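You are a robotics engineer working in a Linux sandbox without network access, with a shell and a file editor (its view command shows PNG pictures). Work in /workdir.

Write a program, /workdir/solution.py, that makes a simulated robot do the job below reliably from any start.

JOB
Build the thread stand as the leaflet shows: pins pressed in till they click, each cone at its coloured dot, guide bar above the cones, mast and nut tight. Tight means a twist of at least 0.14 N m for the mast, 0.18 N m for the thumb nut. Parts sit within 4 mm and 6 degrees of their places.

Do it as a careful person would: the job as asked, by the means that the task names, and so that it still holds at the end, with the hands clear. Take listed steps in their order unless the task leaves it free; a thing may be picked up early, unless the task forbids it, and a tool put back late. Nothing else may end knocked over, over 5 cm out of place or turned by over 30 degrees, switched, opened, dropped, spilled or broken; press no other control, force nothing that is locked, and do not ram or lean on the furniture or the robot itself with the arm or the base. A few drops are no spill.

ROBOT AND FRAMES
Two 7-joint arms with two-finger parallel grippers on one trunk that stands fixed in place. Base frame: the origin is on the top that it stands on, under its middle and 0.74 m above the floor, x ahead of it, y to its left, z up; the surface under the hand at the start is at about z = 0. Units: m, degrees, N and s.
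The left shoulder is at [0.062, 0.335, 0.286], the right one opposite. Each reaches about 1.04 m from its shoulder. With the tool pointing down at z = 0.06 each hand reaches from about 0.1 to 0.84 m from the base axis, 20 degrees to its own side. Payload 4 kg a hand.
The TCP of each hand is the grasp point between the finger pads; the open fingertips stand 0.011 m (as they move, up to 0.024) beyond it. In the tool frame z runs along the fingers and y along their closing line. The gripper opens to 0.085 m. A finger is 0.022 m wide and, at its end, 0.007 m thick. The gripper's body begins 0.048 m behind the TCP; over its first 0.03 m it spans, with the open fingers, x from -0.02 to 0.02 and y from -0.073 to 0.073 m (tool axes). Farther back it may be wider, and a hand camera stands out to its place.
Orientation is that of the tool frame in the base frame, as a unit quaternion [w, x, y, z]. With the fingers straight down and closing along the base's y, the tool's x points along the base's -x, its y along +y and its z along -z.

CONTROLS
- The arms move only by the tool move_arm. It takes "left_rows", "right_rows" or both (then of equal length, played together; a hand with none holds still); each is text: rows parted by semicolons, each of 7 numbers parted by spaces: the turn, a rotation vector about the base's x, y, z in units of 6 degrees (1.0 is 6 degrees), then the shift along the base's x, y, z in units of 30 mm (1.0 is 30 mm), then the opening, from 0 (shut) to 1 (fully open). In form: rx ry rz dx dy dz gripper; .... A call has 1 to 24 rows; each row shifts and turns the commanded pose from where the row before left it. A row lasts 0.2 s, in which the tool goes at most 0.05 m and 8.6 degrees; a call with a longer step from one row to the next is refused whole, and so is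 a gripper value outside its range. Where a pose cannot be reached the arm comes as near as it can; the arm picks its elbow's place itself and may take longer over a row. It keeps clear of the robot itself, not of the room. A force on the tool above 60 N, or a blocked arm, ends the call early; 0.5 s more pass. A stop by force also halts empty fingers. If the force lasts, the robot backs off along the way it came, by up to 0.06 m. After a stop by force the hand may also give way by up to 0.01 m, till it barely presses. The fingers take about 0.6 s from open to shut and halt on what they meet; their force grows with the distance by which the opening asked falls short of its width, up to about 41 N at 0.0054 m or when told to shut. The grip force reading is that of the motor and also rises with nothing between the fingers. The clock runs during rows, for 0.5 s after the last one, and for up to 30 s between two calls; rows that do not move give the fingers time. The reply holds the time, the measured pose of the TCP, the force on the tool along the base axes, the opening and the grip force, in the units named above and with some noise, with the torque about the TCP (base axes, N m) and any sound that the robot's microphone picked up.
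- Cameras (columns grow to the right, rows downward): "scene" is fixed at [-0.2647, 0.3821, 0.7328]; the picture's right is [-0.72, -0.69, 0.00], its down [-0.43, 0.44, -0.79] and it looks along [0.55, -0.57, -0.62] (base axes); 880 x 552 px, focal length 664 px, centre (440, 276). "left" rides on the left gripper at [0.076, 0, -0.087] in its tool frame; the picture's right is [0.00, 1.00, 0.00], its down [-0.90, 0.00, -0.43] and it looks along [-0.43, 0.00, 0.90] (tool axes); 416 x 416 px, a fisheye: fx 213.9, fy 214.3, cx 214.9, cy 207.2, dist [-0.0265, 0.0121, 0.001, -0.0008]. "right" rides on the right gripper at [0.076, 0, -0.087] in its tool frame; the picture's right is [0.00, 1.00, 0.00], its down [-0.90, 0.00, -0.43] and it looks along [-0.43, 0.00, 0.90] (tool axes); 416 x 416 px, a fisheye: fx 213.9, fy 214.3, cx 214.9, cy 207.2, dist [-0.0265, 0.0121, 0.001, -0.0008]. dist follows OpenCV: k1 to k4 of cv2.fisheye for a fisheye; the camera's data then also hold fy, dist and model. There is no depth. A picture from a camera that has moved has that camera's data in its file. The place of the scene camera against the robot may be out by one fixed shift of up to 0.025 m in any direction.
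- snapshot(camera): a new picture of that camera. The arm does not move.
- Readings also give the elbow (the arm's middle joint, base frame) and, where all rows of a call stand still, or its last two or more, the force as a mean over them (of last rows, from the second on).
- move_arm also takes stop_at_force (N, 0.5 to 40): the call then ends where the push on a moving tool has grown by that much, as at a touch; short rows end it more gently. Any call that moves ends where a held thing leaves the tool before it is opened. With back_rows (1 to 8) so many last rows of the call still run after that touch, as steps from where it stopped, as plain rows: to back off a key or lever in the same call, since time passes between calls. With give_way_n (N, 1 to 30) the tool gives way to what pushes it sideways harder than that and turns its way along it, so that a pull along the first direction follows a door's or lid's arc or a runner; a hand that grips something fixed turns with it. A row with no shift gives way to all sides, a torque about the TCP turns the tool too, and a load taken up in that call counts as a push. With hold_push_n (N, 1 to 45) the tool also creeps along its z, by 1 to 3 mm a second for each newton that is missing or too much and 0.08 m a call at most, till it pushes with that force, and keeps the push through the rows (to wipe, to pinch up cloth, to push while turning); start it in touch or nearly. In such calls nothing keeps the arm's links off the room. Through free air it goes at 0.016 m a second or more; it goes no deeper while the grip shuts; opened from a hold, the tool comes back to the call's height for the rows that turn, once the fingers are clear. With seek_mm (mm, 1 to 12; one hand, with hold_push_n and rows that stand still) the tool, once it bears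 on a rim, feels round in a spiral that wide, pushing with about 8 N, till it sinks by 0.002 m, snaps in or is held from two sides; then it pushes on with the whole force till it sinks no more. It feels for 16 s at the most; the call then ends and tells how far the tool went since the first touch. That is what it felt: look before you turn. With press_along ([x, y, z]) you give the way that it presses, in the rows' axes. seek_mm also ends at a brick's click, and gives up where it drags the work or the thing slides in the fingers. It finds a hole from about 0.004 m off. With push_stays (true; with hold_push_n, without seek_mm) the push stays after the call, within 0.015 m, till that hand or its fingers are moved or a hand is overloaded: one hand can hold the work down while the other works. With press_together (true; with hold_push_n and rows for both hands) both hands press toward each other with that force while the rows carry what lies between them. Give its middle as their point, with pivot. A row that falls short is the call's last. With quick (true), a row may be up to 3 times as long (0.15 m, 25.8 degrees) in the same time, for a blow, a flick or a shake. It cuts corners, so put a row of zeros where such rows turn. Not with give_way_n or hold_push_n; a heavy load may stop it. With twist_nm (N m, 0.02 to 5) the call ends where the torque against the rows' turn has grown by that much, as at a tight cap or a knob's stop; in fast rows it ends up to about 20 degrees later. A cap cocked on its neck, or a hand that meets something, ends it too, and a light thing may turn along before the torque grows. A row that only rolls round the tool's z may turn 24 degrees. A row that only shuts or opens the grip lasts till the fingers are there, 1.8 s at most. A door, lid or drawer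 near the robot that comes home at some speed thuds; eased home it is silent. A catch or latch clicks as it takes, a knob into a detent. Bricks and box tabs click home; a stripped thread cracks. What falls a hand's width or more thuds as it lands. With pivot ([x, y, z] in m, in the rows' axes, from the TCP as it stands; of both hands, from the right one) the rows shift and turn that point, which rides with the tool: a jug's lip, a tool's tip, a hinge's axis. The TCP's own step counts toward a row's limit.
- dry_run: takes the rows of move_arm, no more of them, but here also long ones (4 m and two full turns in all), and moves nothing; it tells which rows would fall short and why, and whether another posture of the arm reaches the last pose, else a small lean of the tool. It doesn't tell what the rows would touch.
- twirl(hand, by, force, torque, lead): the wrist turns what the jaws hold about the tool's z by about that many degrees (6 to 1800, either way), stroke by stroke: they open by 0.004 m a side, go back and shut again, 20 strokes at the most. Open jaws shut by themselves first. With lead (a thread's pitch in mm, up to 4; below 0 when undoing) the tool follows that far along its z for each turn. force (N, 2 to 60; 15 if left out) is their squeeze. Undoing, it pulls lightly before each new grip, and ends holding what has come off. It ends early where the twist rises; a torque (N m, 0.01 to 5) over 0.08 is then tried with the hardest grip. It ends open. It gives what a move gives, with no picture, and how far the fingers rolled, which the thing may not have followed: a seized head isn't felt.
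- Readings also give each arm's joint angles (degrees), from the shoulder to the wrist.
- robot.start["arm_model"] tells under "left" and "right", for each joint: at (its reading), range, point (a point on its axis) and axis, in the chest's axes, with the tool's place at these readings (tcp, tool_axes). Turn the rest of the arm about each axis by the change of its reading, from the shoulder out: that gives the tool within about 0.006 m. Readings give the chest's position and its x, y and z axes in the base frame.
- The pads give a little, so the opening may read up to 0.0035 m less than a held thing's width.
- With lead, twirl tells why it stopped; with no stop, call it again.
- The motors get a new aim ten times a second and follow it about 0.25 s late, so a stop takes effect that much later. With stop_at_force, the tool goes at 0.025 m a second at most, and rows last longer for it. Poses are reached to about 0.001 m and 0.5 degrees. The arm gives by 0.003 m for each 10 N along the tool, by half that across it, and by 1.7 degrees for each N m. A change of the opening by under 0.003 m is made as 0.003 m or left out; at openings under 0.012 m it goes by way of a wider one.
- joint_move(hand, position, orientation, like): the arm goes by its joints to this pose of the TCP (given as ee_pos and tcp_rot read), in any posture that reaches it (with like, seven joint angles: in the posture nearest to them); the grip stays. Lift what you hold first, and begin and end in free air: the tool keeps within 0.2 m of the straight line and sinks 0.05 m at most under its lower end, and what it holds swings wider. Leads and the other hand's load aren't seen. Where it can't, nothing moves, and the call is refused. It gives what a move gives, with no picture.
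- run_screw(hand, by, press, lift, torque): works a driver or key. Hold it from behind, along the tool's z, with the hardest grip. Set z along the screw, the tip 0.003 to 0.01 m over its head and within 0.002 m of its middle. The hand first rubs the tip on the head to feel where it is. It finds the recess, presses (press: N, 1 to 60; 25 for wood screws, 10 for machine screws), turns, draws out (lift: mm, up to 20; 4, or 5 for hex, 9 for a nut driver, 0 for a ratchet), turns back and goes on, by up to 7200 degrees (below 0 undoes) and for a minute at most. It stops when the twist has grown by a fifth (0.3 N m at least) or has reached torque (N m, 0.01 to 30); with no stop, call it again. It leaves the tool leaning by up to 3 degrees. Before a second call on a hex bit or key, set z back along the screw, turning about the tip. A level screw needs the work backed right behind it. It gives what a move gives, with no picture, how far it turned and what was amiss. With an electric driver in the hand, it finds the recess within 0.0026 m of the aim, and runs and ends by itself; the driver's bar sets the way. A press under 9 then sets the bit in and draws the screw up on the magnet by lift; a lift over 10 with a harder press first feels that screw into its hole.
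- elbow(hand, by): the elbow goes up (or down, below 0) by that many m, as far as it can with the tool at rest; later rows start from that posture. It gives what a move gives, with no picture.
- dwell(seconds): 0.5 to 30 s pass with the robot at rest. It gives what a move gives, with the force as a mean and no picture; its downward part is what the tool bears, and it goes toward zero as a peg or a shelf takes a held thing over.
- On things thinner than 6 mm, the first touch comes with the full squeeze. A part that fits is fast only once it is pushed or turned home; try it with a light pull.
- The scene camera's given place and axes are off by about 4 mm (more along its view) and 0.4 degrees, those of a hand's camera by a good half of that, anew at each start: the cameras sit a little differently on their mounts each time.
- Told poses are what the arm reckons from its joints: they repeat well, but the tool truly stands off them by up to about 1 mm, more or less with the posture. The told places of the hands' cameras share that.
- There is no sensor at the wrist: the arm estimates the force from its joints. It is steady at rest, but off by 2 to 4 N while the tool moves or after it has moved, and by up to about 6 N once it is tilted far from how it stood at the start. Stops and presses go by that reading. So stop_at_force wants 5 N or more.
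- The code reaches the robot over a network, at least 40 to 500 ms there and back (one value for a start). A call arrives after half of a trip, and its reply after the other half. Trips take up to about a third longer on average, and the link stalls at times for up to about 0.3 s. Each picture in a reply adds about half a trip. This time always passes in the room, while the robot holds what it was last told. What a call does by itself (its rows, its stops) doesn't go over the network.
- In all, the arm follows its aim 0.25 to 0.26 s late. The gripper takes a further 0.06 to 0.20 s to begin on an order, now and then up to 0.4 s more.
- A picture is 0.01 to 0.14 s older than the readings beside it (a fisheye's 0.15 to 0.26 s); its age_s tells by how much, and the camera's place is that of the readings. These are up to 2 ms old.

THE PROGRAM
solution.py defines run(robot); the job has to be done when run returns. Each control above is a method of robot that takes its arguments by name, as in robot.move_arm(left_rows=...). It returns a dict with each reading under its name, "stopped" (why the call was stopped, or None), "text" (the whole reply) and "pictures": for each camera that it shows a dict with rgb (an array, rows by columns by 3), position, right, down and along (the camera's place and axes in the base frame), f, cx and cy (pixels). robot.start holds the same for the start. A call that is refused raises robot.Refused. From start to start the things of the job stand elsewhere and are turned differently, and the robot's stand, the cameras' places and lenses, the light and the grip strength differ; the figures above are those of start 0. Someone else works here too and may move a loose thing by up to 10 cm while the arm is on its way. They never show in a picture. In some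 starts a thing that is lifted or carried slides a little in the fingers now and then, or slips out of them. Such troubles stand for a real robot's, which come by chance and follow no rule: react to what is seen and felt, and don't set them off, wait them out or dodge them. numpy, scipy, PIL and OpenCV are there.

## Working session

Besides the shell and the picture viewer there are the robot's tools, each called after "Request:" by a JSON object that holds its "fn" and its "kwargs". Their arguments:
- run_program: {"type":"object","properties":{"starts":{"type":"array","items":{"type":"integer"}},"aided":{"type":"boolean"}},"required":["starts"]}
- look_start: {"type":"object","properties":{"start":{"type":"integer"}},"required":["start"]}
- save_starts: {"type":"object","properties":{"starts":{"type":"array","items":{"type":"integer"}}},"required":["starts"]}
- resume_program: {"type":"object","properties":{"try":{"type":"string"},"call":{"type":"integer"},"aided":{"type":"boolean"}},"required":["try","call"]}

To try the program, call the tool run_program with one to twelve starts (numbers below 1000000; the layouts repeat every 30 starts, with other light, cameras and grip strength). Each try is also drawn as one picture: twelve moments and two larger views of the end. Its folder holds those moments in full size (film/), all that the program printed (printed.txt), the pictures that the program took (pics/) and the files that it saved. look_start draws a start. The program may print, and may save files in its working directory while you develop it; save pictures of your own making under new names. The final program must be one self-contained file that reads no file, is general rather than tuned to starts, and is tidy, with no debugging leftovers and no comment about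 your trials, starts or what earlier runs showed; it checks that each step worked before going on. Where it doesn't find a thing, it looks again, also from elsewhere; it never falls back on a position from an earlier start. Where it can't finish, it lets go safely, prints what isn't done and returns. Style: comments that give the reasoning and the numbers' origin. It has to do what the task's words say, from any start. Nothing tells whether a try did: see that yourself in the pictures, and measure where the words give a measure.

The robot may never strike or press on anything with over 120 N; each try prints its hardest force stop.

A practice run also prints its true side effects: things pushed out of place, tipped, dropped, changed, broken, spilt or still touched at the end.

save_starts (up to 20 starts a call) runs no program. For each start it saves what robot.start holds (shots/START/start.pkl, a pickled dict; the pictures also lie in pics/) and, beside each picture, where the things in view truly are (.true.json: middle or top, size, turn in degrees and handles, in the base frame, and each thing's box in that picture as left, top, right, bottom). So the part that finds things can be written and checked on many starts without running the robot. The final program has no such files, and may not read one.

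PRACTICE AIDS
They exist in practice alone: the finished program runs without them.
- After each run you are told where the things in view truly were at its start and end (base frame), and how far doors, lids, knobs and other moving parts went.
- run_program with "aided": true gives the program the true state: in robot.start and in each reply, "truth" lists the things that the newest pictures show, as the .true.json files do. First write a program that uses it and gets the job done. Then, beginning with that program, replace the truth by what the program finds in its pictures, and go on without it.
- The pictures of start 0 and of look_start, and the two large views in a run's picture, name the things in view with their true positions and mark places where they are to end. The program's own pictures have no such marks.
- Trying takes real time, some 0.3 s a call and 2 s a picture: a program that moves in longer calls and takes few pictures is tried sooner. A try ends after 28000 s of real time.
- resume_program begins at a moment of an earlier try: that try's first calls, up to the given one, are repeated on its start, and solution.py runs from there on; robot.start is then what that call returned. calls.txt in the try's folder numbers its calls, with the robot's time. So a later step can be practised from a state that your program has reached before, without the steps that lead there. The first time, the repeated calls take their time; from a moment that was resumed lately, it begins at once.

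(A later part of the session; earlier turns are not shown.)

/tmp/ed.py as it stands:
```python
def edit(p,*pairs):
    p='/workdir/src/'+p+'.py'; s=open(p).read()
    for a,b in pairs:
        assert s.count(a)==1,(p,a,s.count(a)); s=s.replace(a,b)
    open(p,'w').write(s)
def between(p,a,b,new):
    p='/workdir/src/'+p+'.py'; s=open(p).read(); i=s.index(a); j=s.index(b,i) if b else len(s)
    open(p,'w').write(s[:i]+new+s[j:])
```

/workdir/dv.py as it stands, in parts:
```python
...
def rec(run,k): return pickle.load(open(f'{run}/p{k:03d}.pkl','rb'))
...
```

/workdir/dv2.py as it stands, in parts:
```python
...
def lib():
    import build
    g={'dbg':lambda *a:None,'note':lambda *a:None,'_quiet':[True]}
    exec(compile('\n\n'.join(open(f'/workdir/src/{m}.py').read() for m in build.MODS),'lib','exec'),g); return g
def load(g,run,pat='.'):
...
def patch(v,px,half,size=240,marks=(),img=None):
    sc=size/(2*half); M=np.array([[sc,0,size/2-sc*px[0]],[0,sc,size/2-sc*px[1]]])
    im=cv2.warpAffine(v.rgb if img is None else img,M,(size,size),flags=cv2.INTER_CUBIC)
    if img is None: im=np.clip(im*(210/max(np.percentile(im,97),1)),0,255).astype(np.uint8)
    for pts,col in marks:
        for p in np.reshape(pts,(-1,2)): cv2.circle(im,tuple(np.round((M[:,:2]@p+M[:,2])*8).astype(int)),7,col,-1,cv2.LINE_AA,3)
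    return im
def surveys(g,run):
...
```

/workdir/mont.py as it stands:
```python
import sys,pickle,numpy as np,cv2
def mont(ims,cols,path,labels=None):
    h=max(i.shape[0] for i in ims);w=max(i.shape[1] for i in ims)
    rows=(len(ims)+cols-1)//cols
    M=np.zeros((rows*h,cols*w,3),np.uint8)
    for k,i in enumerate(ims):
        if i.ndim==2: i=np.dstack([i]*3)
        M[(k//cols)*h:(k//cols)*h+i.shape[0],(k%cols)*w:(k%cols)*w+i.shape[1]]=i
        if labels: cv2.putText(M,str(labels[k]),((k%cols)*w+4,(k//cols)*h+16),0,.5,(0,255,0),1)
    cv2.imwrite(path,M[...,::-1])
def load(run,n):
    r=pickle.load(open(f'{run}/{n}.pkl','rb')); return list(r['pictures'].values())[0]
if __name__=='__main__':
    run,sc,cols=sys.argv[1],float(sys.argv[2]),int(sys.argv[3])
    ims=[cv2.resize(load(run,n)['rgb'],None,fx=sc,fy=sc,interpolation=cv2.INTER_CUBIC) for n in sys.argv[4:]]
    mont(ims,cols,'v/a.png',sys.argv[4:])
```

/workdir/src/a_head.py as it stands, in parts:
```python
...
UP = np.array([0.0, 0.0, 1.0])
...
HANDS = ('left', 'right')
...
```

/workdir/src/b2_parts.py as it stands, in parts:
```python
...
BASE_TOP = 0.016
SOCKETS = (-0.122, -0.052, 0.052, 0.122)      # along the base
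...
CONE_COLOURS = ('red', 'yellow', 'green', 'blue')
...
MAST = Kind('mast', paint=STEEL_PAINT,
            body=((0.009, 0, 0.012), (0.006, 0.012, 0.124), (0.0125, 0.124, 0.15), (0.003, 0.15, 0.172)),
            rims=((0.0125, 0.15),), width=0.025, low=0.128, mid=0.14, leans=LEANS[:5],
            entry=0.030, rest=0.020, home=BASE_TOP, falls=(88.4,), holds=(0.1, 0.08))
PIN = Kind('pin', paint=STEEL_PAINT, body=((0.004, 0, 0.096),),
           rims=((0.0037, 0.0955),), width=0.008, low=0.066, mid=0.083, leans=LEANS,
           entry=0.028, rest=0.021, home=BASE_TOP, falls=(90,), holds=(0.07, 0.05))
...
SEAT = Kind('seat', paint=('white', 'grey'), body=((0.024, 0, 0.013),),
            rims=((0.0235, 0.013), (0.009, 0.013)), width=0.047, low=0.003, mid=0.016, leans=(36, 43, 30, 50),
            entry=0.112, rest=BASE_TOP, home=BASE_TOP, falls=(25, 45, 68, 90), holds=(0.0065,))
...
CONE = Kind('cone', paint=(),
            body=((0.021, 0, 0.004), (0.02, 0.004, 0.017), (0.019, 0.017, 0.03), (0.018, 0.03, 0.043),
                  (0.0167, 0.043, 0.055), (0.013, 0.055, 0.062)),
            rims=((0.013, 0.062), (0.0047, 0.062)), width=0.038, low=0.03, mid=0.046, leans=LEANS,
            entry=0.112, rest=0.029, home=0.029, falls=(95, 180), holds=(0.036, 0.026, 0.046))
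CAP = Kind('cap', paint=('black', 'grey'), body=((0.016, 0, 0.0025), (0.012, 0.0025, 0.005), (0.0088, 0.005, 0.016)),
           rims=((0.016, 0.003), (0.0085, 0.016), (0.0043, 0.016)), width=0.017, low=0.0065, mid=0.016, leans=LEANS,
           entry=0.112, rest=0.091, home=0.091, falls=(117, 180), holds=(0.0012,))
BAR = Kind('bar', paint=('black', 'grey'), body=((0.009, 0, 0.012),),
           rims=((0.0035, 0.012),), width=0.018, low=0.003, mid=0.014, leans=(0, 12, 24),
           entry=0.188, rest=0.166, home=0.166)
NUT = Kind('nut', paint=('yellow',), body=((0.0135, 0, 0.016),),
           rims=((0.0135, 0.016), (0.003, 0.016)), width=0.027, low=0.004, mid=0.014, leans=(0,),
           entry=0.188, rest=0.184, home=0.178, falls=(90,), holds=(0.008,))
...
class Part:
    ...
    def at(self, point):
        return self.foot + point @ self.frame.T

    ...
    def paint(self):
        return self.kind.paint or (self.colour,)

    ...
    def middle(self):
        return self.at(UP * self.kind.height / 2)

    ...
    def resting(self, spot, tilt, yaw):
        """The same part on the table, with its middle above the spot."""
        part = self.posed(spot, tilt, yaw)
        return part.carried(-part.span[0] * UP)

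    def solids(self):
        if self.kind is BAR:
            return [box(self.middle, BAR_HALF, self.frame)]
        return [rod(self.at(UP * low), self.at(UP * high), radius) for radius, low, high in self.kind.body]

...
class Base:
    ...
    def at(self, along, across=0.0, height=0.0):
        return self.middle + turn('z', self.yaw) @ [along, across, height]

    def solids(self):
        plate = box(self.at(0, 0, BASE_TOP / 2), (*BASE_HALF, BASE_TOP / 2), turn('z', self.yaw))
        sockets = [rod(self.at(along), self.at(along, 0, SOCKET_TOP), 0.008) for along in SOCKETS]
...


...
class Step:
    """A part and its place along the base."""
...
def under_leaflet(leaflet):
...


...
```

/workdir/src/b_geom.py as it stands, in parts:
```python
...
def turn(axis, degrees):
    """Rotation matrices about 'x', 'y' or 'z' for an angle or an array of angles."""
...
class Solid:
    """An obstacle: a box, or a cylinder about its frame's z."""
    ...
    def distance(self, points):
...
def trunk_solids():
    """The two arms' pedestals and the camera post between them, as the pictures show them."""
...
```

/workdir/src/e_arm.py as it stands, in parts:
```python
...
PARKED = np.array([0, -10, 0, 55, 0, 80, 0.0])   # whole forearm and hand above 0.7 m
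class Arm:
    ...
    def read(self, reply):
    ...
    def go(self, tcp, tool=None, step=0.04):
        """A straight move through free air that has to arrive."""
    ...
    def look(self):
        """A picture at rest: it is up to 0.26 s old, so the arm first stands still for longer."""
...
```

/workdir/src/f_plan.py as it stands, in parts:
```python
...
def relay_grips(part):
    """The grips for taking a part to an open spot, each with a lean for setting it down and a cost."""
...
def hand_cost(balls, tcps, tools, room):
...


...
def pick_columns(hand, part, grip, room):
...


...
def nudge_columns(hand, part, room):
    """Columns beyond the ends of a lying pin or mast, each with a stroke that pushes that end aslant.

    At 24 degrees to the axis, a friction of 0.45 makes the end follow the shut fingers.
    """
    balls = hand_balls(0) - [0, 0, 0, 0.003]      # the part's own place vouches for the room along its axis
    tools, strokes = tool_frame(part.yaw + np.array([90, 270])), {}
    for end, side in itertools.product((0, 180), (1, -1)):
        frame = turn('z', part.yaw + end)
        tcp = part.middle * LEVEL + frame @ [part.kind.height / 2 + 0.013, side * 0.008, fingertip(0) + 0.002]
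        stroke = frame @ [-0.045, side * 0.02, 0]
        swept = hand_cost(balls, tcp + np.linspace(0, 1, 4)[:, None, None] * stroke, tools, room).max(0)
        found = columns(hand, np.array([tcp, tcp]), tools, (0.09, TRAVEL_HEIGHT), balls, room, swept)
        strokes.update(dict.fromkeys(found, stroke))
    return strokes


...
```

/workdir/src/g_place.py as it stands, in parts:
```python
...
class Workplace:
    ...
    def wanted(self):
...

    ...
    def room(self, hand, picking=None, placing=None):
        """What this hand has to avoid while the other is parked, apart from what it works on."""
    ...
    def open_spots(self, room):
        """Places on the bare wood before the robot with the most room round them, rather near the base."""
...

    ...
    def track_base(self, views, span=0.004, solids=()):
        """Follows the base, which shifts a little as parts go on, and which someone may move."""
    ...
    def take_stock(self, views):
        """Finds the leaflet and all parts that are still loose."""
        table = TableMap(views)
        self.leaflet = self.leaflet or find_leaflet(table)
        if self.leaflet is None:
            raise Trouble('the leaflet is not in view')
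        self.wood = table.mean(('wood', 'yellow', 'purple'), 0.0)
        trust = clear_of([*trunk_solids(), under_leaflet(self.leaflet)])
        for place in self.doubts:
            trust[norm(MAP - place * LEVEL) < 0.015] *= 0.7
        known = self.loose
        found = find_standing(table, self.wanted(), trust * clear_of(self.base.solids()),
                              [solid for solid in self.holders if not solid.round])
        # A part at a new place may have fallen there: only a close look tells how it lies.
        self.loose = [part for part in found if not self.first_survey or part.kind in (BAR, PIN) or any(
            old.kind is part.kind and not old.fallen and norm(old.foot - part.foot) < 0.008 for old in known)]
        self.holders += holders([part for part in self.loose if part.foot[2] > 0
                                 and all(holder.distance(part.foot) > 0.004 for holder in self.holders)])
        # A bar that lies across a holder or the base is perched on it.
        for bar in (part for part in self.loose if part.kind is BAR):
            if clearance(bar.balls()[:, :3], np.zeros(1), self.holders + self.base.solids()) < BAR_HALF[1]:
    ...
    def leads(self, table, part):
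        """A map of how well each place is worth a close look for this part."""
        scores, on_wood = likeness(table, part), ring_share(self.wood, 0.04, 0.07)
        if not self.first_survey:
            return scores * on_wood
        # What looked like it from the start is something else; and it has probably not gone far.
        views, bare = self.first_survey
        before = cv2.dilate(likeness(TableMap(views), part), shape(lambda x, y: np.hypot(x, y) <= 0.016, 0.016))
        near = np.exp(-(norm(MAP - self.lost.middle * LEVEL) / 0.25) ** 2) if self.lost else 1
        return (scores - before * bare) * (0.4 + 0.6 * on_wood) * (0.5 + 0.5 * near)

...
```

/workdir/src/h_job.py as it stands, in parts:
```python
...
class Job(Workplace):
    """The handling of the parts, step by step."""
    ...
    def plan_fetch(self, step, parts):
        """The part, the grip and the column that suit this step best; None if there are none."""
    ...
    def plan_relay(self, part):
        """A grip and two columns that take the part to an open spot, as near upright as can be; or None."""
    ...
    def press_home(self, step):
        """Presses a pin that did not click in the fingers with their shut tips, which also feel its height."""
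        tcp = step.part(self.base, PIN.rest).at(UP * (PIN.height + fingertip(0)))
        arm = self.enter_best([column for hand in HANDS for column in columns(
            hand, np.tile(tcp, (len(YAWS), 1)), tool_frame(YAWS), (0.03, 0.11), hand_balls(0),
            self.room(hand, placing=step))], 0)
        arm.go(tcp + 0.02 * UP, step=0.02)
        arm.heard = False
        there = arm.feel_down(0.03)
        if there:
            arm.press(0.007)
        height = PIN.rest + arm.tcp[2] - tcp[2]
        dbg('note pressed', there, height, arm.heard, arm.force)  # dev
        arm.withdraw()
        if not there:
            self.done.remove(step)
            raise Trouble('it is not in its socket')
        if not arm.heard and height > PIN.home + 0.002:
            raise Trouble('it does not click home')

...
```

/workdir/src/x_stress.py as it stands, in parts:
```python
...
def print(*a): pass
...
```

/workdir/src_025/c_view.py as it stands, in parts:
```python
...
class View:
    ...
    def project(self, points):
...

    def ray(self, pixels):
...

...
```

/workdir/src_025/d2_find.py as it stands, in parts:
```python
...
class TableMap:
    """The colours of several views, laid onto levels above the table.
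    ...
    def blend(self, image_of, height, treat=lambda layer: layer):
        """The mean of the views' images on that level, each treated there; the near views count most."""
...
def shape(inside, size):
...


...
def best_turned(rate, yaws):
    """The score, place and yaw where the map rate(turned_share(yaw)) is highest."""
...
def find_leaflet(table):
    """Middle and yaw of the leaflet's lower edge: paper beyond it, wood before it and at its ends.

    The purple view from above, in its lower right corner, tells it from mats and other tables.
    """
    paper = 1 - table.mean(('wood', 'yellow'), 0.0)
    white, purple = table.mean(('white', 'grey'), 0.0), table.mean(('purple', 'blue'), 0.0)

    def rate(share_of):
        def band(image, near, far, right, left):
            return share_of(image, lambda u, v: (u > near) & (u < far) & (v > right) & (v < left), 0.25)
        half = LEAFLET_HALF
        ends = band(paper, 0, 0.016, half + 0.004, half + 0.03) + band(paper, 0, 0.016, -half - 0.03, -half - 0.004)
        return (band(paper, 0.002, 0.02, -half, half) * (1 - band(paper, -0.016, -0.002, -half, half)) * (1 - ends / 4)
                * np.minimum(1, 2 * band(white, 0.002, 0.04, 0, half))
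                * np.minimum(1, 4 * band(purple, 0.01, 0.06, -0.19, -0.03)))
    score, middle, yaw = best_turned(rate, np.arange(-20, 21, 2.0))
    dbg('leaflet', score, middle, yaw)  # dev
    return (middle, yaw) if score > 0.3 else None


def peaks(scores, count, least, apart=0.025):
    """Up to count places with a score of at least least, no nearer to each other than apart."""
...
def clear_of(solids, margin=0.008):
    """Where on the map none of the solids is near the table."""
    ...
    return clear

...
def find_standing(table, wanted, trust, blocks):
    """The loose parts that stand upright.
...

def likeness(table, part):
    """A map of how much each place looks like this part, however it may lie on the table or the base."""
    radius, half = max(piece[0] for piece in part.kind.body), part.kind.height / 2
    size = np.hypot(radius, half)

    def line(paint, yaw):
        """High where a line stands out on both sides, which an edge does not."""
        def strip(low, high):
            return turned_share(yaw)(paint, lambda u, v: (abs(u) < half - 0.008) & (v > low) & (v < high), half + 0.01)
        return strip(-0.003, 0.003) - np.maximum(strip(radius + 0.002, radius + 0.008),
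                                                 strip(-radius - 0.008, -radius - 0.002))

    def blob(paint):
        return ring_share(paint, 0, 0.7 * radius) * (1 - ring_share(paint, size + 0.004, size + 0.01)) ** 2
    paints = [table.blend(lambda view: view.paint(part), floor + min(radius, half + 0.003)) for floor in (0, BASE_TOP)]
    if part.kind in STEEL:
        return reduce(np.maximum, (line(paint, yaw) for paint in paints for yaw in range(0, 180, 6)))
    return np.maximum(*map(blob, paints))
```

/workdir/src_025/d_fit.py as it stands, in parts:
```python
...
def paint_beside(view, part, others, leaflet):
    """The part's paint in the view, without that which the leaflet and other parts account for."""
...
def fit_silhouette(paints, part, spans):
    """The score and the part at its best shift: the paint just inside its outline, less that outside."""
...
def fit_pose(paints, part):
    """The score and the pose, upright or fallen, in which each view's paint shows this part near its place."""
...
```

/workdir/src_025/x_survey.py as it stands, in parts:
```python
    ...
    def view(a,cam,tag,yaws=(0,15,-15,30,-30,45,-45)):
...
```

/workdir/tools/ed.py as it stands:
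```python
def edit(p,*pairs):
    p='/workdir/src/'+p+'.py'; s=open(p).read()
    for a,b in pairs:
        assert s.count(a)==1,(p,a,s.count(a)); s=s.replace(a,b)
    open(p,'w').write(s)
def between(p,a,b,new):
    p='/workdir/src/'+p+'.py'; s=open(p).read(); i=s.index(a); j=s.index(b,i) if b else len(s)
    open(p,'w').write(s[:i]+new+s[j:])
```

```bash
cd /workdir && sed -n '/^def paint_beside/,$p' src/d_fit.py | head -120; sed -n '/def tint/,/^def /p' src/c_view.py | head -70
```

```text
def paint_beside(view, part, others, leaflet):
    """The part's paint in the view, without that which the leaflet and other parts account for."""
    rays = view.ray(view.pixels)
    on_table = view.place - view.place[2] * rays / np.minimum(rays[..., 2:], -0.01)
    known = np.float32(under_leaflet(leaflet).distance(on_table) < 0)
    for other in others:
        if other.paint == part.paint:
            known = np.maximum(known, silhouette(view, other, 0, len(known)))
    return view.paint(part) * (1 - cv2.dilate(known, np.ones((5, 5), np.uint8)))


def fit_silhouette(paints, part, spans):
    """The score and the part at its best shift: the paint just inside its outline, less that outside."""
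    matches = {}
    for view, paint in paints.items():
        radius = np.hypot(part.kind.height / 2, max(piece[0] for piece in part.kind.body))
        half = int(1.2 * view.focal[0] * radius / norm(part.middle - view.place)) + 8
        mask = silhouette(view, part, view.project(part.middle) - half, 2 * half + 1)
        band = mask - cv2.GaussianBlur(mask, (0, 0), 3)
        matches[view] = cv2.filter2D(paint, -1, 2 * band / (np.abs(band).sum() + 1e-6))
    middle, lowest = part.middle, part.span[0]

    def score(shifts):
        return (np.mean([sample(match, view.project(middle + shifts)) for view, match in matches.items()], 0)
                - (lowest + shifts[:, 2] < -0.001))
    shift, best = climb(score, spans, [0.002, 0.002, 0.004])
    return best, part.carried(shift)


def fit_pose(paints, part):
    """The score and the pose, upright or fallen, in which each view's paint shows this part near its place."""
    def best_of(parts, span, rise=0.0):
        return max((fit_silhouette(paints, part, [span, span, rise]) for part in parts), key=lambda fit: fit[0])

    fits = []
    for tilt in (0, *part.kind.falls):
        thin = part.kind in STEEL and tilt > 0
        yaws = np.arange(0, 360, 6 if thin else 15) if tilt % 180 else [0]
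        nudges = np.linspace(-1, 1, 5) if tilt % 180 else [0]
        poses, span = [part.resting(part.middle, tilt, yaw) for yaw in yaws], 0.012 + part.kind.height / 8
        # It may also have come to rest on something, up to 50 mm high; a thin one also aslant.
        flat, perched = best_of(poses, span), best_of(poses, span, 0.05)
        for width in (12, 4, 1.5):
            seen = flat[1]
            flat = best_of([part.resting(seen.middle, tilt, seen.yaw + width * nudge) for nudge in nudges], 0.004)
            seen = perched[1]
            perched = best_of([part.posed(seen.middle, seen.tilt + 3 * width * steeper, seen.yaw + width * nudge)
                               for steeper in (nudges if thin else [0]) for nudge in nudges], 0.004, 0.008)
        score, seen = perched
        if part.kind is PIN and seen.tilt > 90:      # its ends are alike
            seen = part.posed(seen.middle, 180 - seen.tilt, seen.yaw + 180)
        # Most parts end on the table: another pose has to be clearly higher and fit clearly better.
        fits.append((score, seen) if score > flat[0] + 0.03 and seen.middle[2] > flat[1].middle[2] + 0.005 else flat)
    if part.kind in STEEL:      # upright, it shows only a small grey disc, and those are many
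        fits[0] = (0.8 * fits[0][0], fits[0][1])
    dbg('pose', part.kind.name, [(round(p.tilt), round(p.yaw), round(p.span[0] * 1000), round(float(s), 2)) for s, p in fits])  # dev
    return max(fits, key=lambda fit: fit[0])


# ---------------------------------------------------------------- calibrating a camera

def ring_edges(view, centre, half_width):
    """Both sides of a bright ring of 6.2 mm radius; blur keeps them at least 1.2 pixels from its middle."""
    half_width = max(half_width, 1.2 * norm(centre - view.place) / view.focal[0])
    return np.concatenate([circle_edges(0.0062 + side * half_width, centre, 2) for side in (-1, 1)])


def dot_edges(view, centre):
    return ring_edges(view, centre, 0.0009)


def socket_edges(view, centre):
    return ring_edges(view, centre, 0.002)


def fit_base(views, base, span, parts, solids=()):
    """The base where the views show it, by its marks, its outline and the parts on it; and the score."""
    corners = [base.at(x * BASE_HALF[0], y * BASE_HALF[1], BASE_TOP) for x, y in ((1, 1), (-1, 1), (-1, -1), (1, -1))]
    outline = [line_edges(corners[i - 1], corners[i], 3 if i % 2 else 2) for i in range(4)]

    def edges_in(view):
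        return np.concatenate(outline + [dot_edges(view, base.at(along, DOT_SIDE, BASE_TOP)) for along in SOCKETS]
                              + [socket_edges(view, base.at(along, 0, SOCKET_TOP)) for along in SOCKETS]
                              + [part_edges(view, part) for part in parts if part.kind not in (PIN, BAR)])
    solids = [*solids, *(solid for part in parts for solid in part.solids())]
    shift, twist, score = fit_level(views, edges_in, base.middle, span, np.degrees(span / BASE_HALF[0]), solids)
    return Base(base.middle + shift, base.yaw + twist), score


def calibrate(camera, stations, base):
    """Finds the camera's mount from the base's dots and sockets; returns the base as it then sees it.

    A station is a list of views that differ only by the last joint's roll, so they share the
    arm's own small error of up to 1 mm, which is solved for alongside.
    """
    marks = [(dot_edges, (along, DOT_SIDE, BASE_TOP)) for along in SOCKETS]
    marks += [(socket_edges, (along, 0, SOCKET_TOP)) for along in SOCKETS]
    sightings = []
    for number, views in enumerate(stations):
        for view in views:
            seen = [(edges(view, base.at(*mark)), mark) for edges, mark in marks]
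            seen = [(edges, mark) for edges, mark in seen if view.shows(edges[:, :, 0]).all()
                    and norm(base.at(*mark) - view.place) < 0.45]
            if len(seen) < 3:
                continue
            # The whole pattern is laid on first, so that no mark is taken for its neighbour.
            common = fit_level([view], lambda _: np.concatenate([edges for edges, _ in seen]), base.middle, 0.012)[0]
            for edges, mark in seen:
                edges = moved_edges(edges, common, np.eye(3))
                shift, _, score = fit_level([view], lambda _: edges, base.at(*mark), 0.003)
                if score > 0.25:
                    sightings.append((number, view, mark, view.project(base.at(*mark) + common + shift)))
    if len(sightings) < 20:
        raise Trouble("too few of the base's marks are in view to calibrate the camera")

    def residuals(unknowns):
        mount, errors = unknowns[:6], unknowns[9:].reshape(-1, 6)
        trial = Base(np.append(unknowns[6:8], 0), unknowns[8])
        for view in itertools.chain(*stations):
            view.set_mount(mount)
    def tint(self):
        """How much bluer than the wood each pixel is: about 0.16 on steel, 0 on wood, its shadows and holes."""
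        red, green, blue = cv2.split(cv2.GaussianBlur(self.rgb / self.camera.wood, (0, 0), 0.7).astype(np.float32))
        # Where red clips, green has to stand in for it, with half the difference.
        warm, gain = (green, 2) if self.camera.wood[0] > 245 else (red, 1)
        return gain * (blue - warm) / (blue + warm + 0.5)

    def paint(self, part):
        """How much each pixel looks like this part."""
        paint = sum(self.colours[name] for name in part.paint)
        return paint * np.clip(self.tint / 0.16, 0, 1) if part.kind in STEEL else paint

    @cached_property
    def slopes(self):
        """Each channel's gradient along the columns and the rows, in units of the wood's brightness."""
        image = cv2.GaussianBlur(self.rgb / self.camera.wood, (0, 0), 0.8).astype(np.float32)
        return [cv2.Sobel(image, -1, *order, ksize=1, scale=0.5) for order in ((1, 0), (0, 1))]
```

```bash
cd /workdir && sed -n 1108,1121p runs/030_start136/log.txt | cut -c1-330; grep -n "^plan" runs/030_start136/log.txt | sed -n 1,20p | tail -4; cat > /tmp/p2.py <<'E'
import sys; sys.path.insert(0,'/workdir')
from dv2 import *
g=lib(); ims=[];lab=[]
for run,ks,P in (('030_start144',(46,47,48),[0.5078,-0.143,0.004]),('030_start137',(105,106,107),[0.5096,-0.2278,0.004])):
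    for v in load(g,run,'close pin'):
        if v.k in ks:
            ims.append(patch(v,v.project(np.array(P)),90,400)); lab.append(f'{run} {v.k}'); print(v.leaflet)
mont(ims,3,'v/a.png',lab)
E
python3 /tmp/p2.py
```

```text
press 0.0783 [-6.2 -2.6 19.2] False
click False
  #587 move_arm {left_rows: 1x[0.00000 0.00000 0.00000 0.00000 0.00000 0.00000 0.21176]} | t=1591.1 p=[0.2715, -0.2485, 0.0781] F=[-1.3, -0.3, -1.1] w=0.0176 g=0.1 J=[46.7, 67.0, -5.3, 55.9, -41.7, 79.6, -54.8] stop=None []
  #588 move_arm {left_rows: 7x[0.00000 0.00000 0.00000 -0.00073 0.00184 0.30688 0.21176]} | t=1593.4 p=[0.2747, -0.2449, 0.1285] F=[-2.1, -0.2, -1.5] w=0.0176 g=0.1 J=[46.8, 62.0, -4.8, 56.1, -40.8, 82.4, -58.7] stop=None []
  #589 move_arm {left_rows: 1x[0.00000 0.00000 0.00000 0.00000 0.00000 0.00000 0.16471]} | t=1595.0 p=[0.2746, -0.245, 0.1283] F=[-2.2, -0.2, -1.4] w=0.0137 g=0.0 J=[46.8, 62.0, -4.9, 56.1, -40.8, 82.5, -58.7] stop=None []
  #590 move_arm {left_rows: 4x[0.00000 0.00000 0.00000 0.00000 0.00000 1.27274 0.16471]} | t=1596.7 p=[0.2751, -0.2438, 0.2813] F=[-1.9, -0.1, -2.4] w=0.0137 g=0.2 J=[46.8, 53.4, -5.6, 45.4, -40.6, 96.3, -72.1] stop=None []
  #591 move_arm {left_rows: 1x[0.00000 0.00000 0.00000 0.00000 0.00000 0.00000 0.00000]} | t=1598.5 p=[0.2748, -0.2445, 0.2805] F=[-1.2, -0.6, -1.6] w=0.0 g=26.5 J=[46.8, 53.6, -5.7, 45.2, -40.7, 96.4, -72.0] stop=None []
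  #592 joint_move {hand: left, position: [0.2562, -0.2535, 0.2516], orientation: [0.0, 0.9511, -0.309, 0.0], like: [71.4, 45.8, 0.0, 47.4, 0.0, 86.7, -35.4]} | t=1601.7 p=[0.2571, -0.254, 0.2505] F=[0.4, -0.6, -2.0] w=0.0 g=26.3 J=[71.8, 45.9, 1.4, 47.4, -1.0, 86.7, -34.7] stop=None []
  #593 move_arm {left_rows: 5x[0.00000 0.00000 0.00000 0.00000 0.00000 -0.60000 0.00000]} | t=1603.6 p=[0.2562, -0.2536, 0.161] F=[-0.5, -0.9, -0.7] w=0.0 g=26.5 J=[71.8, 48.6, 1.0, 58.7, -0.8, 72.8, -34.8] stop=None []
  #594 move_arm {left_rows: 12x[0.00000 0.00000 0.00000 0.00000 0.00000 -0.08333 0.00000], stop_at_force: 6} | t=1606.9 p=[0.2564, -0.2539, 0.1311] F=[-0.1, 0.4, -0.9] w=0.0 g=26.7 J=[71.7, 50.2, 1.0, 61.2, -0.7, 68.7, -34.9] stop=None []
note pressed False 0.0105 False [-0.1  0.4 -0.9]
  #595 move_arm {left_rows: 4x[0.00000 0.00000 0.00000 0.00000 0.00000 1.00000 0.00000]} | t=1608.6 p=[0.2566, -0.2536, 0.252] F=[-0.7, -0.7, -1.4] w=0.0 g=26.5 J=[71.6, 45.8, 0.8, 47.5, -0.5, 86.7, -35.0] stop=None []
TROUBLE it is not in its socket
  #596 snap p114 left trouble real=2464
2292:plan 28.3677 right 1.4979 [ 0.288 -0.52   0.   ] 12 12
2329:plan 10.6527 right 6.6001 [0.188 0.124 0.   ] 0 0
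2364:plan 25.7436 right 7.9696 [0.26  0.126 0.   ] 12 12
2399:plan 14.2199 right 7.7662 [0.344 0.096 0.   ] 0 0
(array([ 0.514, -0.136,  0.   ]), np.float64(0.0))
(array([ 0.514, -0.136,  0.   ]), np.float64(0.0))
(array([ 0.514, -0.136,  0.   ]), np.float64(0.0))
(array([ 0.516, -0.168,  0.   ]), np.float64(0.0))
(array([ 0.516, -0.168,  0.   ]), np.float64(0.0))
(array([ 0.516, -0.168,  0.   ]), np.float64(0.0))
```

View /workdir/v/a.png

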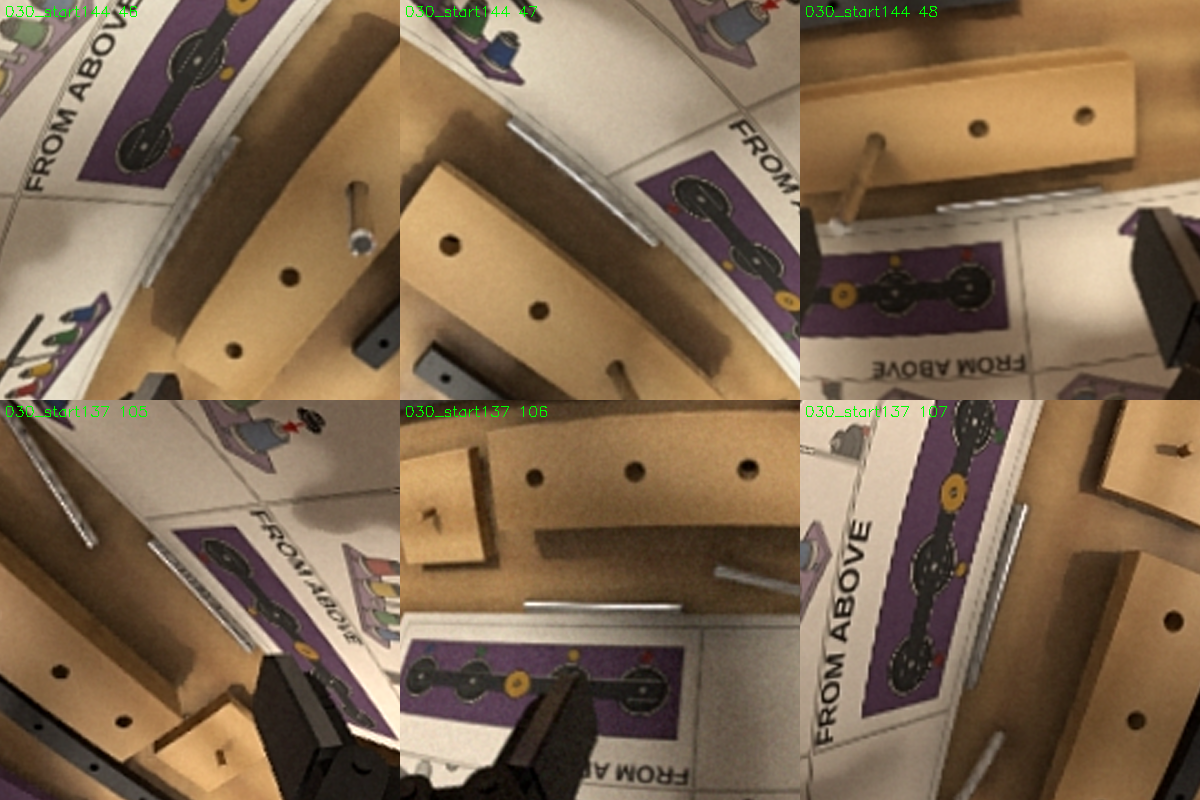

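```bash
cd /workdir && cat > /tmp/p3.py <<'E'
import sys,time; sys.path.insert(0,'/workdir')
from dv2 import *
g=lib(); globals().update({k:v for k,v in g.items() if not k.startswith('__')})
def pb(view,part,others,leaflet,h,dil):
    rays = view.ray(view.pixels)
    known=1
    for z in h:
        on = view.place - (view.place[2]-z) * rays / np.minimum(rays[..., 2:], -0.01)
        known = known*np.float32(under_leaflet(leaflet).distance(on) < 0)
    return view.paint(part) * (1 - cv2.dilate(known, np.ones((dil, dil), np.uint8)))
ims=[]
for run,ks,Ps in (('030_start144',(46,47,48),([0.5078,-0.143,0.004],[0.508,-0.27,0.004],[0.508,-0.02,0.004])),('030_start137',(105,106,107),([0.5096,-0.2278,0.004],[0.51,-0.35,0.004])),('030_start137',(64,65,66),([0.5096,-0.2278,0.004],[0.51,-0.15,0.004])),('030_start136',(99,100,101),(None,))):
    V=[v for v in load(g,run,'close pin') if v.k in ks]
    for P in Ps:
        if P is None: P=[V[0].leaflet[0][0]-0.005,-0.06,0]
        out=[]
        for h,dil in (((0,),5),((0,),1),((0,0.006),5),((0,0.006),3),((0,0.006),1)):
            part=Part(PIN,np.zeros(3)).resting(np.array(P),90,90)
            paints={v:pb(v,part,[],v.leaflet,h,dil) for v in V}
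            s,p=fit_silhouette(paints,part,[0.008,0.008,0]); out.append(round(float(s),2))
        print(run,ks,P,out,p.middle.round(4))
        if P is Ps[0] and len(ims)<6: ims+=[patch(v,v.project(np.array(P)),90,400,img=np.uint8(np.dstack([paints[v]]*3)*255)) for v in V]
mont(ims,3,'v/a.png',['']*6)
E
time python3 /tmp/p3.py; grep -h "^leaflet" runs/0[23]*/log.txt | awk '{print $NF}' | sort | uniq -c
```

```text
030_start144 (46, 47, 48) [0.5078, -0.143, 0.004] [0.22, 0.42, 0.36, 0.46, 0.56] [ 0.5111 -0.1332  0.004 ]
030_start144 (46, 47, 48) [0.508, -0.27, 0.004] [0.03, 0.05, 0.04, 0.06, 0.16] [ 0.5113 -0.2771  0.004 ]
030_start144 (46, 47, 48) [0.508, -0.02, 0.004] [-0.0, 0.02, 0.01, 0.05, 0.14] [ 0.5113 -0.0258  0.004 ]
030_start137 (105, 106, 107) [0.5096, -0.2278, 0.004] [0.31, 0.53, 0.4, 0.51, 0.62] [ 0.5129 -0.2296  0.004 ]
030_start137 (105, 106, 107) [0.51, -0.35, 0.004] [0.0, 0.0, 0.0, 0.01, 0.0] [ 0.5107 -0.3476  0.004 ]
030_start137 (64, 65, 66) [0.5096, -0.2278, 0.004] [-0.0, 0.0, -0.0, 0.0, 0.02] [ 0.5136 -0.2216  0.004 ]
030_start137 (64, 65, 66) [0.51, -0.15, 0.004] [0.03, 0.03, 0.03, 0.03, 0.08] [ 0.5138 -0.1404  0.004 ]
030_start136 (99, 100, 101) [np.float64(0.4710000000000005), -0.06, 0] [0.01, 0.06, 0.0, 0.05, 0.2] [ 0.4737 -0.0542  0.004 ]
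     35 0.0
      6 2.0
real	0m8.199s
user	0m6.687s
sys	0m0.346s
```

View /workdir/v/a.png

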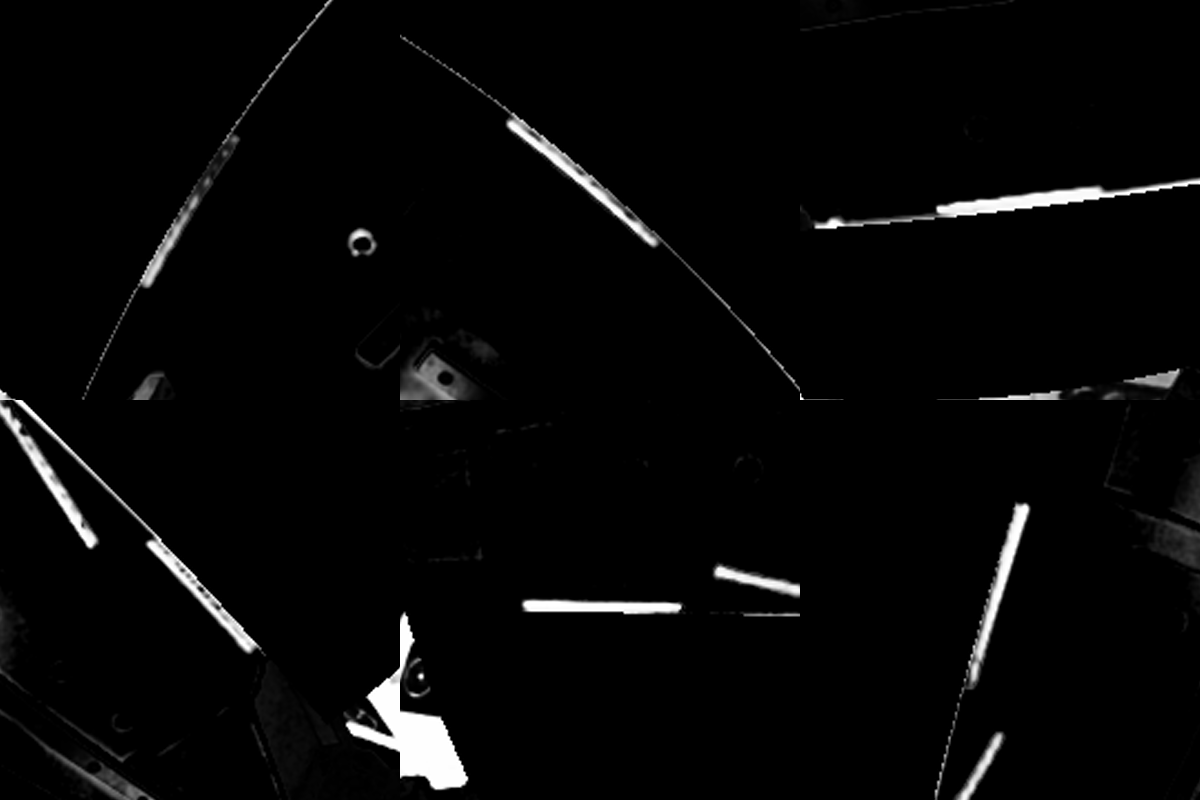

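```bash
cd /workdir && cat > /tmp/e2.py <<'E'
import sys; sys.path.insert(0,'/tmp')
from ed import *
edit('d_fit',
("""    known = np.float32(under_leaflet(leaflet).distance(on_table) < 0)
""","""    known = np.zeros(rays.shape[:2], np.float32)
"""),
("""    return view.paint(part) * (1 - cv2.dilate(known, np.ones((5, 5), np.uint8)))
""","""    # The leaflet gets no margin: a pin that rolls away often ends right at its edge.
    return (view.paint(part) * (1 - cv2.dilate(known, np.ones((5, 5), np.uint8)))
            * (under_leaflet(leaflet).distance(on_table) > 0))
"""))
edit('d2_find',
("""    score, middle, yaw = best_turned(rate, np.arange(-20, 21, 2.0))
""","""    rough = best_turned(rate, np.arange(-20, 21, 2.0))[2]
    score, middle, yaw = best_turned(rate, rough + np.arange(-1.5, 1.6, 0.5))
"""),
('''def likeness(table, part):
    """A map of how much each place looks like this part, however it may lie on the table or the base."""
''','''def likeness(table, part, leaflet):
    """A map of how much each place looks like this part, however it may lie on the table or the base."""
'''),
("""    paints = [table.blend(lambda view: view.paint(part), floor + min(radius, half + 0.003)) for floor in (0, BASE_TOP)]
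""","""    # Paint on the map's border would be drawn out into lines; that of the leaflet would hide a part beside it.
    counted = np.pad(clear_of([under_leaflet(leaflet)], 0.0)[1:-1, 1:-1], 1)
    paints = [counted * table.blend(lambda view: view.paint(part), floor + min(radius, half + 0.003))
              for floor in (0, BASE_TOP)]
"""))
edit('g_place',
("trust = clear_of([*trunk_solids(), under_leaflet(self.leaflet)])","trust = clear_of(trunk_solids())"),
("""        known = self.loose
        found = find_standing(table, self.wanted(), trust * clear_of(self.base.solids()),
""","""        known, taken = self.loose, [*self.base.solids(), under_leaflet(self.leaflet)]
        found = find_standing(table, self.wanted(), trust * clear_of(taken),
"""),
("likeness(table, part), ring","likeness(table, part, self.leaflet), ring"),
("""        before = cv2.dilate(likeness(TableMap(views), part), shape(lambda x, y: np.hypot(x, y) <= 0.016, 0.016))
""","""        before = cv2.dilate(likeness(TableMap(views), part, self.leaflet),
                            shape(lambda x, y: np.hypot(x, y) <= 0.016, 0.016))
"""))
E
python3 /tmp/e2.py; cat > /tmp/p4.py <<'E'
import sys,time; sys.path.insert(0,'/workdir')
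from dv2 import *
g=lib(); globals().update({k:v for k,v in g.items() if not k.startswith('__')})
r=dv.rec('runs/020_start63',0)
class R:
    Refused=KeyError
    start=r['read']
def mkjob(run,k):
    SS=surveys(g,run); S=next(S for S in SS if S[0].k<=k<=S[-1].k)
    job=Job(R); job.base=SS[0][0].base; job.steps=[Step(MAST), *(Step(kind, along, c if kind is CONE else '') for kind in (PIN, SEAT, CONE, CAP) for along,c in zip(sorted(SOCKETS, key=abs),CONE_COLOURS)), Step(BAR), Step(NUT)]
    job.inspect=lambda p:print('   inspect',p.kind.name,p.middle.round(3))
    job.take_stock(SS[0]); print(run,k,job.leaflet,len(job.loose))
    job.base=S[0].base; job.done=job.steps[:len(S[0].done)]; job.step=job.steps[len(job.done)]; job.loose=S[0].loose
    for a in job.arms.values(): a.joints=PARKED.copy()
    return job,S
if __name__=='__main__':
  for run,k,lost in (('030_start144',40,[0.443,-0.149,0.05]),('030_start144',60,None),('030_start137',96,[0.44,-0.2,0.05]),('030_start137',162,None),('030_start137',75,[0.417,-0.109,0.05])):
    job,S=mkjob(run,k); job.lost=lost and Part(PIN,np.array(lost))
    os=job.search
    def search(table,trust,part):
        g['dbg']=print; peaks(job.leads(table,part)*trust*clear_of([s for o in job.loose for s in o.solids()],0.002),5,0.03,0.06); g['dbg']=lambda *a:None
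    job.search=search; job.take_stock(S)
E
time python3 /tmp/p4.py
```

```text
030_start144 40 (array([ 0.514, -0.136,  0.   ]), np.float64(0.0)) 19
   inspect pin [ 0.443 -0.149  0.098]
   peak 0.3115187487183418 [ 0.51  -0.126]
   peak 0.1282045386662711 [ 0.51  -0.186]
   peak 0.10539295145918391 [ 0.232 -0.118]
   peak 0.1001735279984476 [ 0.51  -0.066]
   peak 0.08073164937873357 [-0.004  0.38 ]
   next 0.0795242292175324 [ 0.376 -0.164]
030_start144 60 (array([ 0.514, -0.136,  0.   ]), np.float64(0.0)) 19
   peak 0.2853561043739319 [ 0.51  -0.124]
   peak 0.1386980414390564 [ 0.232 -0.118]
   peak 0.13417614996433258 [-0.032 -0.36 ]
   peak 0.12007493525743484 [ 0.32 -0.46]
   peak 0.11557777971029282 [ 0.176 -0.158]
   next 0.11025063693523407 [ 0.564 -0.354]
030_start137 96 (array([ 0.516, -0.17 ,  0.   ]), np.float64(1.0)) 19
   inspect pin [ 0.44  -0.2    0.098]
   peak 0.30443319696562615 [ 0.514 -0.238]
   peak 0.25565924810483515 [ 0.492 -0.154]
   peak 0.11248268015406758 [ 0.506 -0.094]
   peak 0.10285048318037336 [0.176 0.038]
   peak 0.09091257456534546 [ 0.178 -0.462]
   next 0.08741192694875802 [ 0.37 -0.3 ]
030_start137 162 (array([ 0.516, -0.17 ,  0.   ]), np.float64(1.0)) 19
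   peak 0.2897625267505646 [ 0.514 -0.238]
   peak 0.18662960827350616 [0.176 0.038]
   peak 0.13162849843502045 [-0.06   0.004]
   peak 0.12764646112918854 [ 0.178 -0.462]
   peak 0.11830378323793411 [0.118 0.06 ]
   next 0.11632345616817474 [0.09  0.158]
030_start137 75 (array([ 0.516, -0.17 ,  0.   ]), np.float64(1.0)) 19
   inspect pin [ 0.417 -0.109  0.098]
   peak 0.40559155735088076 [ 0.454 -0.212]
   peak 0.21697117843005875 [ 0.494 -0.144]
   peak 0.1118785736047652 [ 0.43  -0.268]
   peak 0.10373180692885722 [0.176 0.038]
   peak 0.10235713983448914 [ 0.514 -0.208]
   next 0.09596528308729026 [5.10000000e-01 6.66133815e-16]
real	2m5.996s
user	1m57.321s
sys	0m2.096s
```

```bash
cd /workdir && cat > /tmp/p5.py <<'E'
import os,pickle
exec(open('/tmp/p4.py').read().split("if __name__")[0])
for run,k,ks,P in (('030_start144',60,(46,47,48),[0.51,-0.126,0]),('030_start137',162,(105,106,107),[0.514,-0.238,0])):
    job,S=mkjob(run,k); job.loose=[p for p in job.loose if p.kind is not PIN]
    V=[v for v in load(g,run,'close pin') if v.k in ks]
    part=Part(PIN,np.array(P)); paints={v:paint_beside(v,part,[],job.leaflet) for v in V}
    s,p=fit_pose(paints,part); print(s,p.middle,p.yaw,p.tilt); print([(h.centre.round(3),np.round(h.half,3),np.degrees(np.arctan2(h.frame[1,0],h.frame[0,0])).round()) for h in job.holders])
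    job.loose.append(p)
    P_=lambda p:(p.kind.name,p.foot,p.frame,p.colour)
    pickle.dump(dict(base=(job.base.middle,job.base.yaw),leaflet=job.leaflet,holders=[(h.centre,h.half,h.frame,h.round) for h in job.holders],loose=[P_(q) for q in job.loose],n=len(job.done),wood=job.wood),open(f'/tmp/job_{run}.pkl','wb'))
E
time python3 /tmp/p5.py; cat > /tmp/p6.py <<'E'
import os,pickle
exec(open('/tmp/p4.py').read().split("def mkjob")[0])
def ld(run):
    d=pickle.load(open(f'/tmp/job_{run}.pkl','rb')); job=Job(R); job.base=Base(*d['base']); job.leaflet=d['leaflet']; job.wood=d['wood']
    job.steps=[Step(MAST), *(Step(kind, along, c if kind is CONE else '') for kind in (PIN, SEAT, CONE, CAP) for along,c in zip(sorted(SOCKETS, key=abs),CONE_COLOURS)), Step(BAR), Step(NUT)]
    job.holders=[Solid(*h) for h in d['holders']]; job.loose=[Part(g[p[0].upper()],*p[1:]) for p in d['loose']]; job.done=job.steps[:d['n']]; job.step=job.steps[d['n']]
    for a in job.arms.values(): a.joints=PARKED.copy(); a.camera.wood=np.array([190,140,80.])
    return job
if __name__=='__main__':
  for run in ('030_start144','030_start137'):
    job=ld(run); p=job.loose[-1]; print(run,job.step)
    for hand in HANDS:
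        st=nudge_columns(hand,p,job.room(hand,picking=p)); print(hand,len(st),sorted({(round(c.cost),tuple(s.round(3).tolist())) for c,s in st.items()})[:3])
    for end in (1,-1):
      for out in (0.006,0.01,0.015,0.02):
        e0=p.middle-end*0.048*np.array([0,1,0]); e1=p.middle+end*0.048*np.array([0,1,0])-[out,0,0]; d=e1-e0
        q=p.resting((e0+e1)/2-end*0.03*np.array([0,1,0]),90,np.degrees(np.arctan2(d[1],d[0]))); job.loose[-1]=q
        t=time.time(); pl=job.plan_fetch(job.step,[q]); rl=None if pl else job.plan_relay(q)
        print(end,out,pl and (pl[2].hand,round(pl[2].cost),pl[1].lean,pl[1].opening),rl and 'relay',sum(len(nudge_columns(h,q,job.room(h,picking=q))) for h in HANDS),round(time.time()-t))
E
time python3 /tmp/p6.py
```

```text
030_start144 60 (array([ 0.514, -0.136,  0.   ]), np.float64(0.0)) 19
0.42409134 [ 0.51111111 -0.13177778  0.004     ] 90.0 90.0
[(array([ 0.452, -0.354,  0.006]), array([0.04 , 0.006]), np.float64(0.0)), (array([ 0.451, -0.171,  0.   ]), array([0.103, 0.022, 0.025]), np.float64(-91.0))]
030_start137 162 (array([ 0.516, -0.17 ,  0.   ]), np.float64(1.0)) 19
0.59455717 [ 0.51377778 -0.23088889  0.004     ] 90.0 90.0
[(array([ 0.45 , -0.326,  0.006]), array([0.04 , 0.006]), np.float64(0.0)), (array([ 0.435, -0.171,  0.   ]), array([0.103, 0.022, 0.025]), np.float64(-89.0))]
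030_start144 pin at socket 4
left 26 [(190, (-0.02, -0.045, 0.0)), (197, (-0.02, 0.045, 0.0)), (201, (-0.02, -0.045, 0.0))]
right 24 [(190, (-0.02, -0.045, 0.0)), (198, (-0.02, 0.045, 0.0)), (203, (-0.02, -0.045, 0.0))]
1 0.006 None None 0 8
1 0.01 None None 0 8
1 0.015 ('right', 103, 40, 0.013000000000000001) None 0 5
1 0.02 ('right', 92, -10, 0.013000000000000001) None 0 5
-1 0.006 None None 0 8
-1 0.01 None None 0 8
-1 0.015 ('right', 106, 40, 0.013000000000000001) None 0 5
-1 0.02 ('right', 91, -10, 0.013000000000000001) None 0 5
030_start137 pin at socket 4
left 13 [(194, (-0.02, -0.045, 0.0)), (206, (-0.02, -0.045, 0.0)), (217, (-0.02, -0.045, 0.0))]
right 24 [(176, (-0.02, 0.045, 0.0)), (189, (-0.02, 0.045, 0.0)), (190, (-0.02, 0.045, 0.0))]
1 0.006 None None 37 8
1 0.01 None None 37 8
1 0.015 ('right', 99, 50, 0.013000000000000001) None 37 5
1 0.02 ('right', 83, 50, 0.018000000000000002) None 63 6
-1 0.006 None None 12 8
-1 0.01 None None 12 8
-1 0.015 ('right', 102, 40, 0.013000000000000001) None 12 5
-1 0.02 ('right', 87, 40, 0.018000000000000002) None 24 5
real	0m32.783s
user	0m31.210s
sys	0m0.736s

real	1m47.322s
user	1m43.672s
sys	0m2.337s
```

```bash
cd /workdir && cat > /tmp/e3.py <<'E'
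import sys; sys.path.insert(0,'/tmp')
from ed import *
edit('f_plan',
("""    for end, side in itertools.product((0, 180), (1, -1)):
""","""    for end, side, (length, cost) in itertools.product((0, 180), (1, -1), ((0.05, 0), (0.035, 100))):
"""),
("""        stroke = frame @ [-0.045, side * 0.02, 0]
        swept = hand_cost(balls, tcp + np.linspace(0, 1, 4)[:, None, None] * stroke, tools, room).max(0)
""","""        stroke = -length * frame @ turn('z', -24 * side)[:, 0]
        swept = cost + hand_cost(balls, tcp + np.linspace(0, 1, 4)[:, None, None] * stroke, tools, room).max(0)
"""))
edit('h_job',
("""        arm.go(tcp + 0.02 * UP, step=0.02)
        arm.heard = False
""","""        arm.go(tcp + 0.02 * UP, step=0.02)
        arm.robot.tag = 'press'  # dev
        self.track_base([arm.look()])
        arm.go(self.base.at(step.along, 0, arm.aim[2]))
        arm.heard = False
"""))
E
python3 /tmp/e3.py; python3 st.py 030_start136 | grep "mast:" | cut -c1-150 | head -14; cat > /tmp/p7.py <<'E'
exec(open('/tmp/p4.py').read().split("if __name__")[0])
run='030_start136'
job,S=mkjob(run,92); job.done=[]; job.step=job.steps[0]
V=[v for v in load(g,run,'close mast')][:3]
print([(p.kind.name,p.middle.round(3),round(p.yaw),round(p.tilt)) for p in job.loose if p.kind in(BAR,MAST)], job.base,[(h.centre.round(3),np.round(h.half,3)) for h in job.holders])
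m=Part(MAST,np.zeros(3)).resting(np.array([0.345,-0.2245,0]),88.4,91)
if not any(p.kind is MAST for p in job.loose): job.loose.append(m)
bar=next(p for p in job.loose if p.kind is BAR)
print(job.plan_relay(bar)); room=job.room('right',picking=bar); print(job.open_spots(room))
print([(round(gr.held.foot[0],3),gr.lean) for gr,l,c in relay_grips(bar) if pick_columns('right',bar,gr,room)])
mont([patch(v,v.project(m.middle),150,400) for v in V],3,'v/a.png',['']*3)
E
time python3 /tmp/p7.py
```

```text
   mast: #106 p024 note FAULT [ 0.39  -0.341  0.146] 12
   mast: #109 p024 TROUBLE the part slipped out of the fingers
   mast: #148 p036 note inspect mast 0.45574224 [ 0.3466 -0.2546  0.0114] 88 -87
   mast: #148 p036 note nudge [ 0.3466 -0.2546  0.0114] -87 right 82.6773 [ 0.0221 -0.044   0.    ]
   mast: #153 p036 note forced nudge the fingers met something on their way down
   mast: #153 p036 note nudge [ 0.3466 -0.2546  0.0114] -87 left 73.7539 [ 0.0221 -0.044   0.    ]
   mast: #159 p036 TROUBLE the fingers met something on their way down
   mast: #199 p048 note inspect mast 0.4487191 [ 0.3459 -0.2571  0.0114] 88 -87
   mast: #199 p048 note nudge [ 0.3459 -0.2571  0.0114] -87 right 92.5571 [ 0.0221 -0.044   0.    ]
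   mast: #204 p048 TROUBLE the fingers met something on their way down
   mast: #242 p060 note inspect mast 0.4364647 [ 0.3455 -0.2657  0.0114] 88 -88
   mast: #242 p060 note nudge [ 0.3455 -0.2657  0.0114] -88 right 63.4782 [ 0.0216 -0.0443  0.    ]
   mast: #247 p060 TROUBLE the fingers met something on their way down
   mast: #285 p072 note inspect mast 0.42488953 [ 0.3457 -0.2675  0.0114] 88 -88
030_start136 92 (array([ 0.474, -0.074,  0.   ]), np.float64(0.0)) 19
[('bar', array([ 0.324, -0.22 ,  0.006]), 93, 0), ('mast', array([ 0.345, -0.281,  0.011]), -89, 88)] Base(middle=array([ 0.25955379, -0.13222988,  0.        ]), yaw=np.float64(-91.97554504860776)) [(array([ 0.396, -0.31 ,  0.006]), array([0.04 , 0.006])), (array([ 0.402, -0.132,  0.   ]), array([0.103, 0.022, 0.025]))]
None
[array([ 0.386, -0.464,  0.   ]), array([0.12, 0.07, 0.  ]), array([ 0.134, -0.198,  0.   ]), array([0.326, 0.176, 0.   ]), array([0.422, 0.022, 0.   ]), array([ 0.426, -0.394,  0.   ]), array([0.174, 0.196, 0.   ]), array([0.284, 0.07 , 0.   ])]
[]
real	0m17.030s
user	0m16.267s
sys	0m0.632s
```

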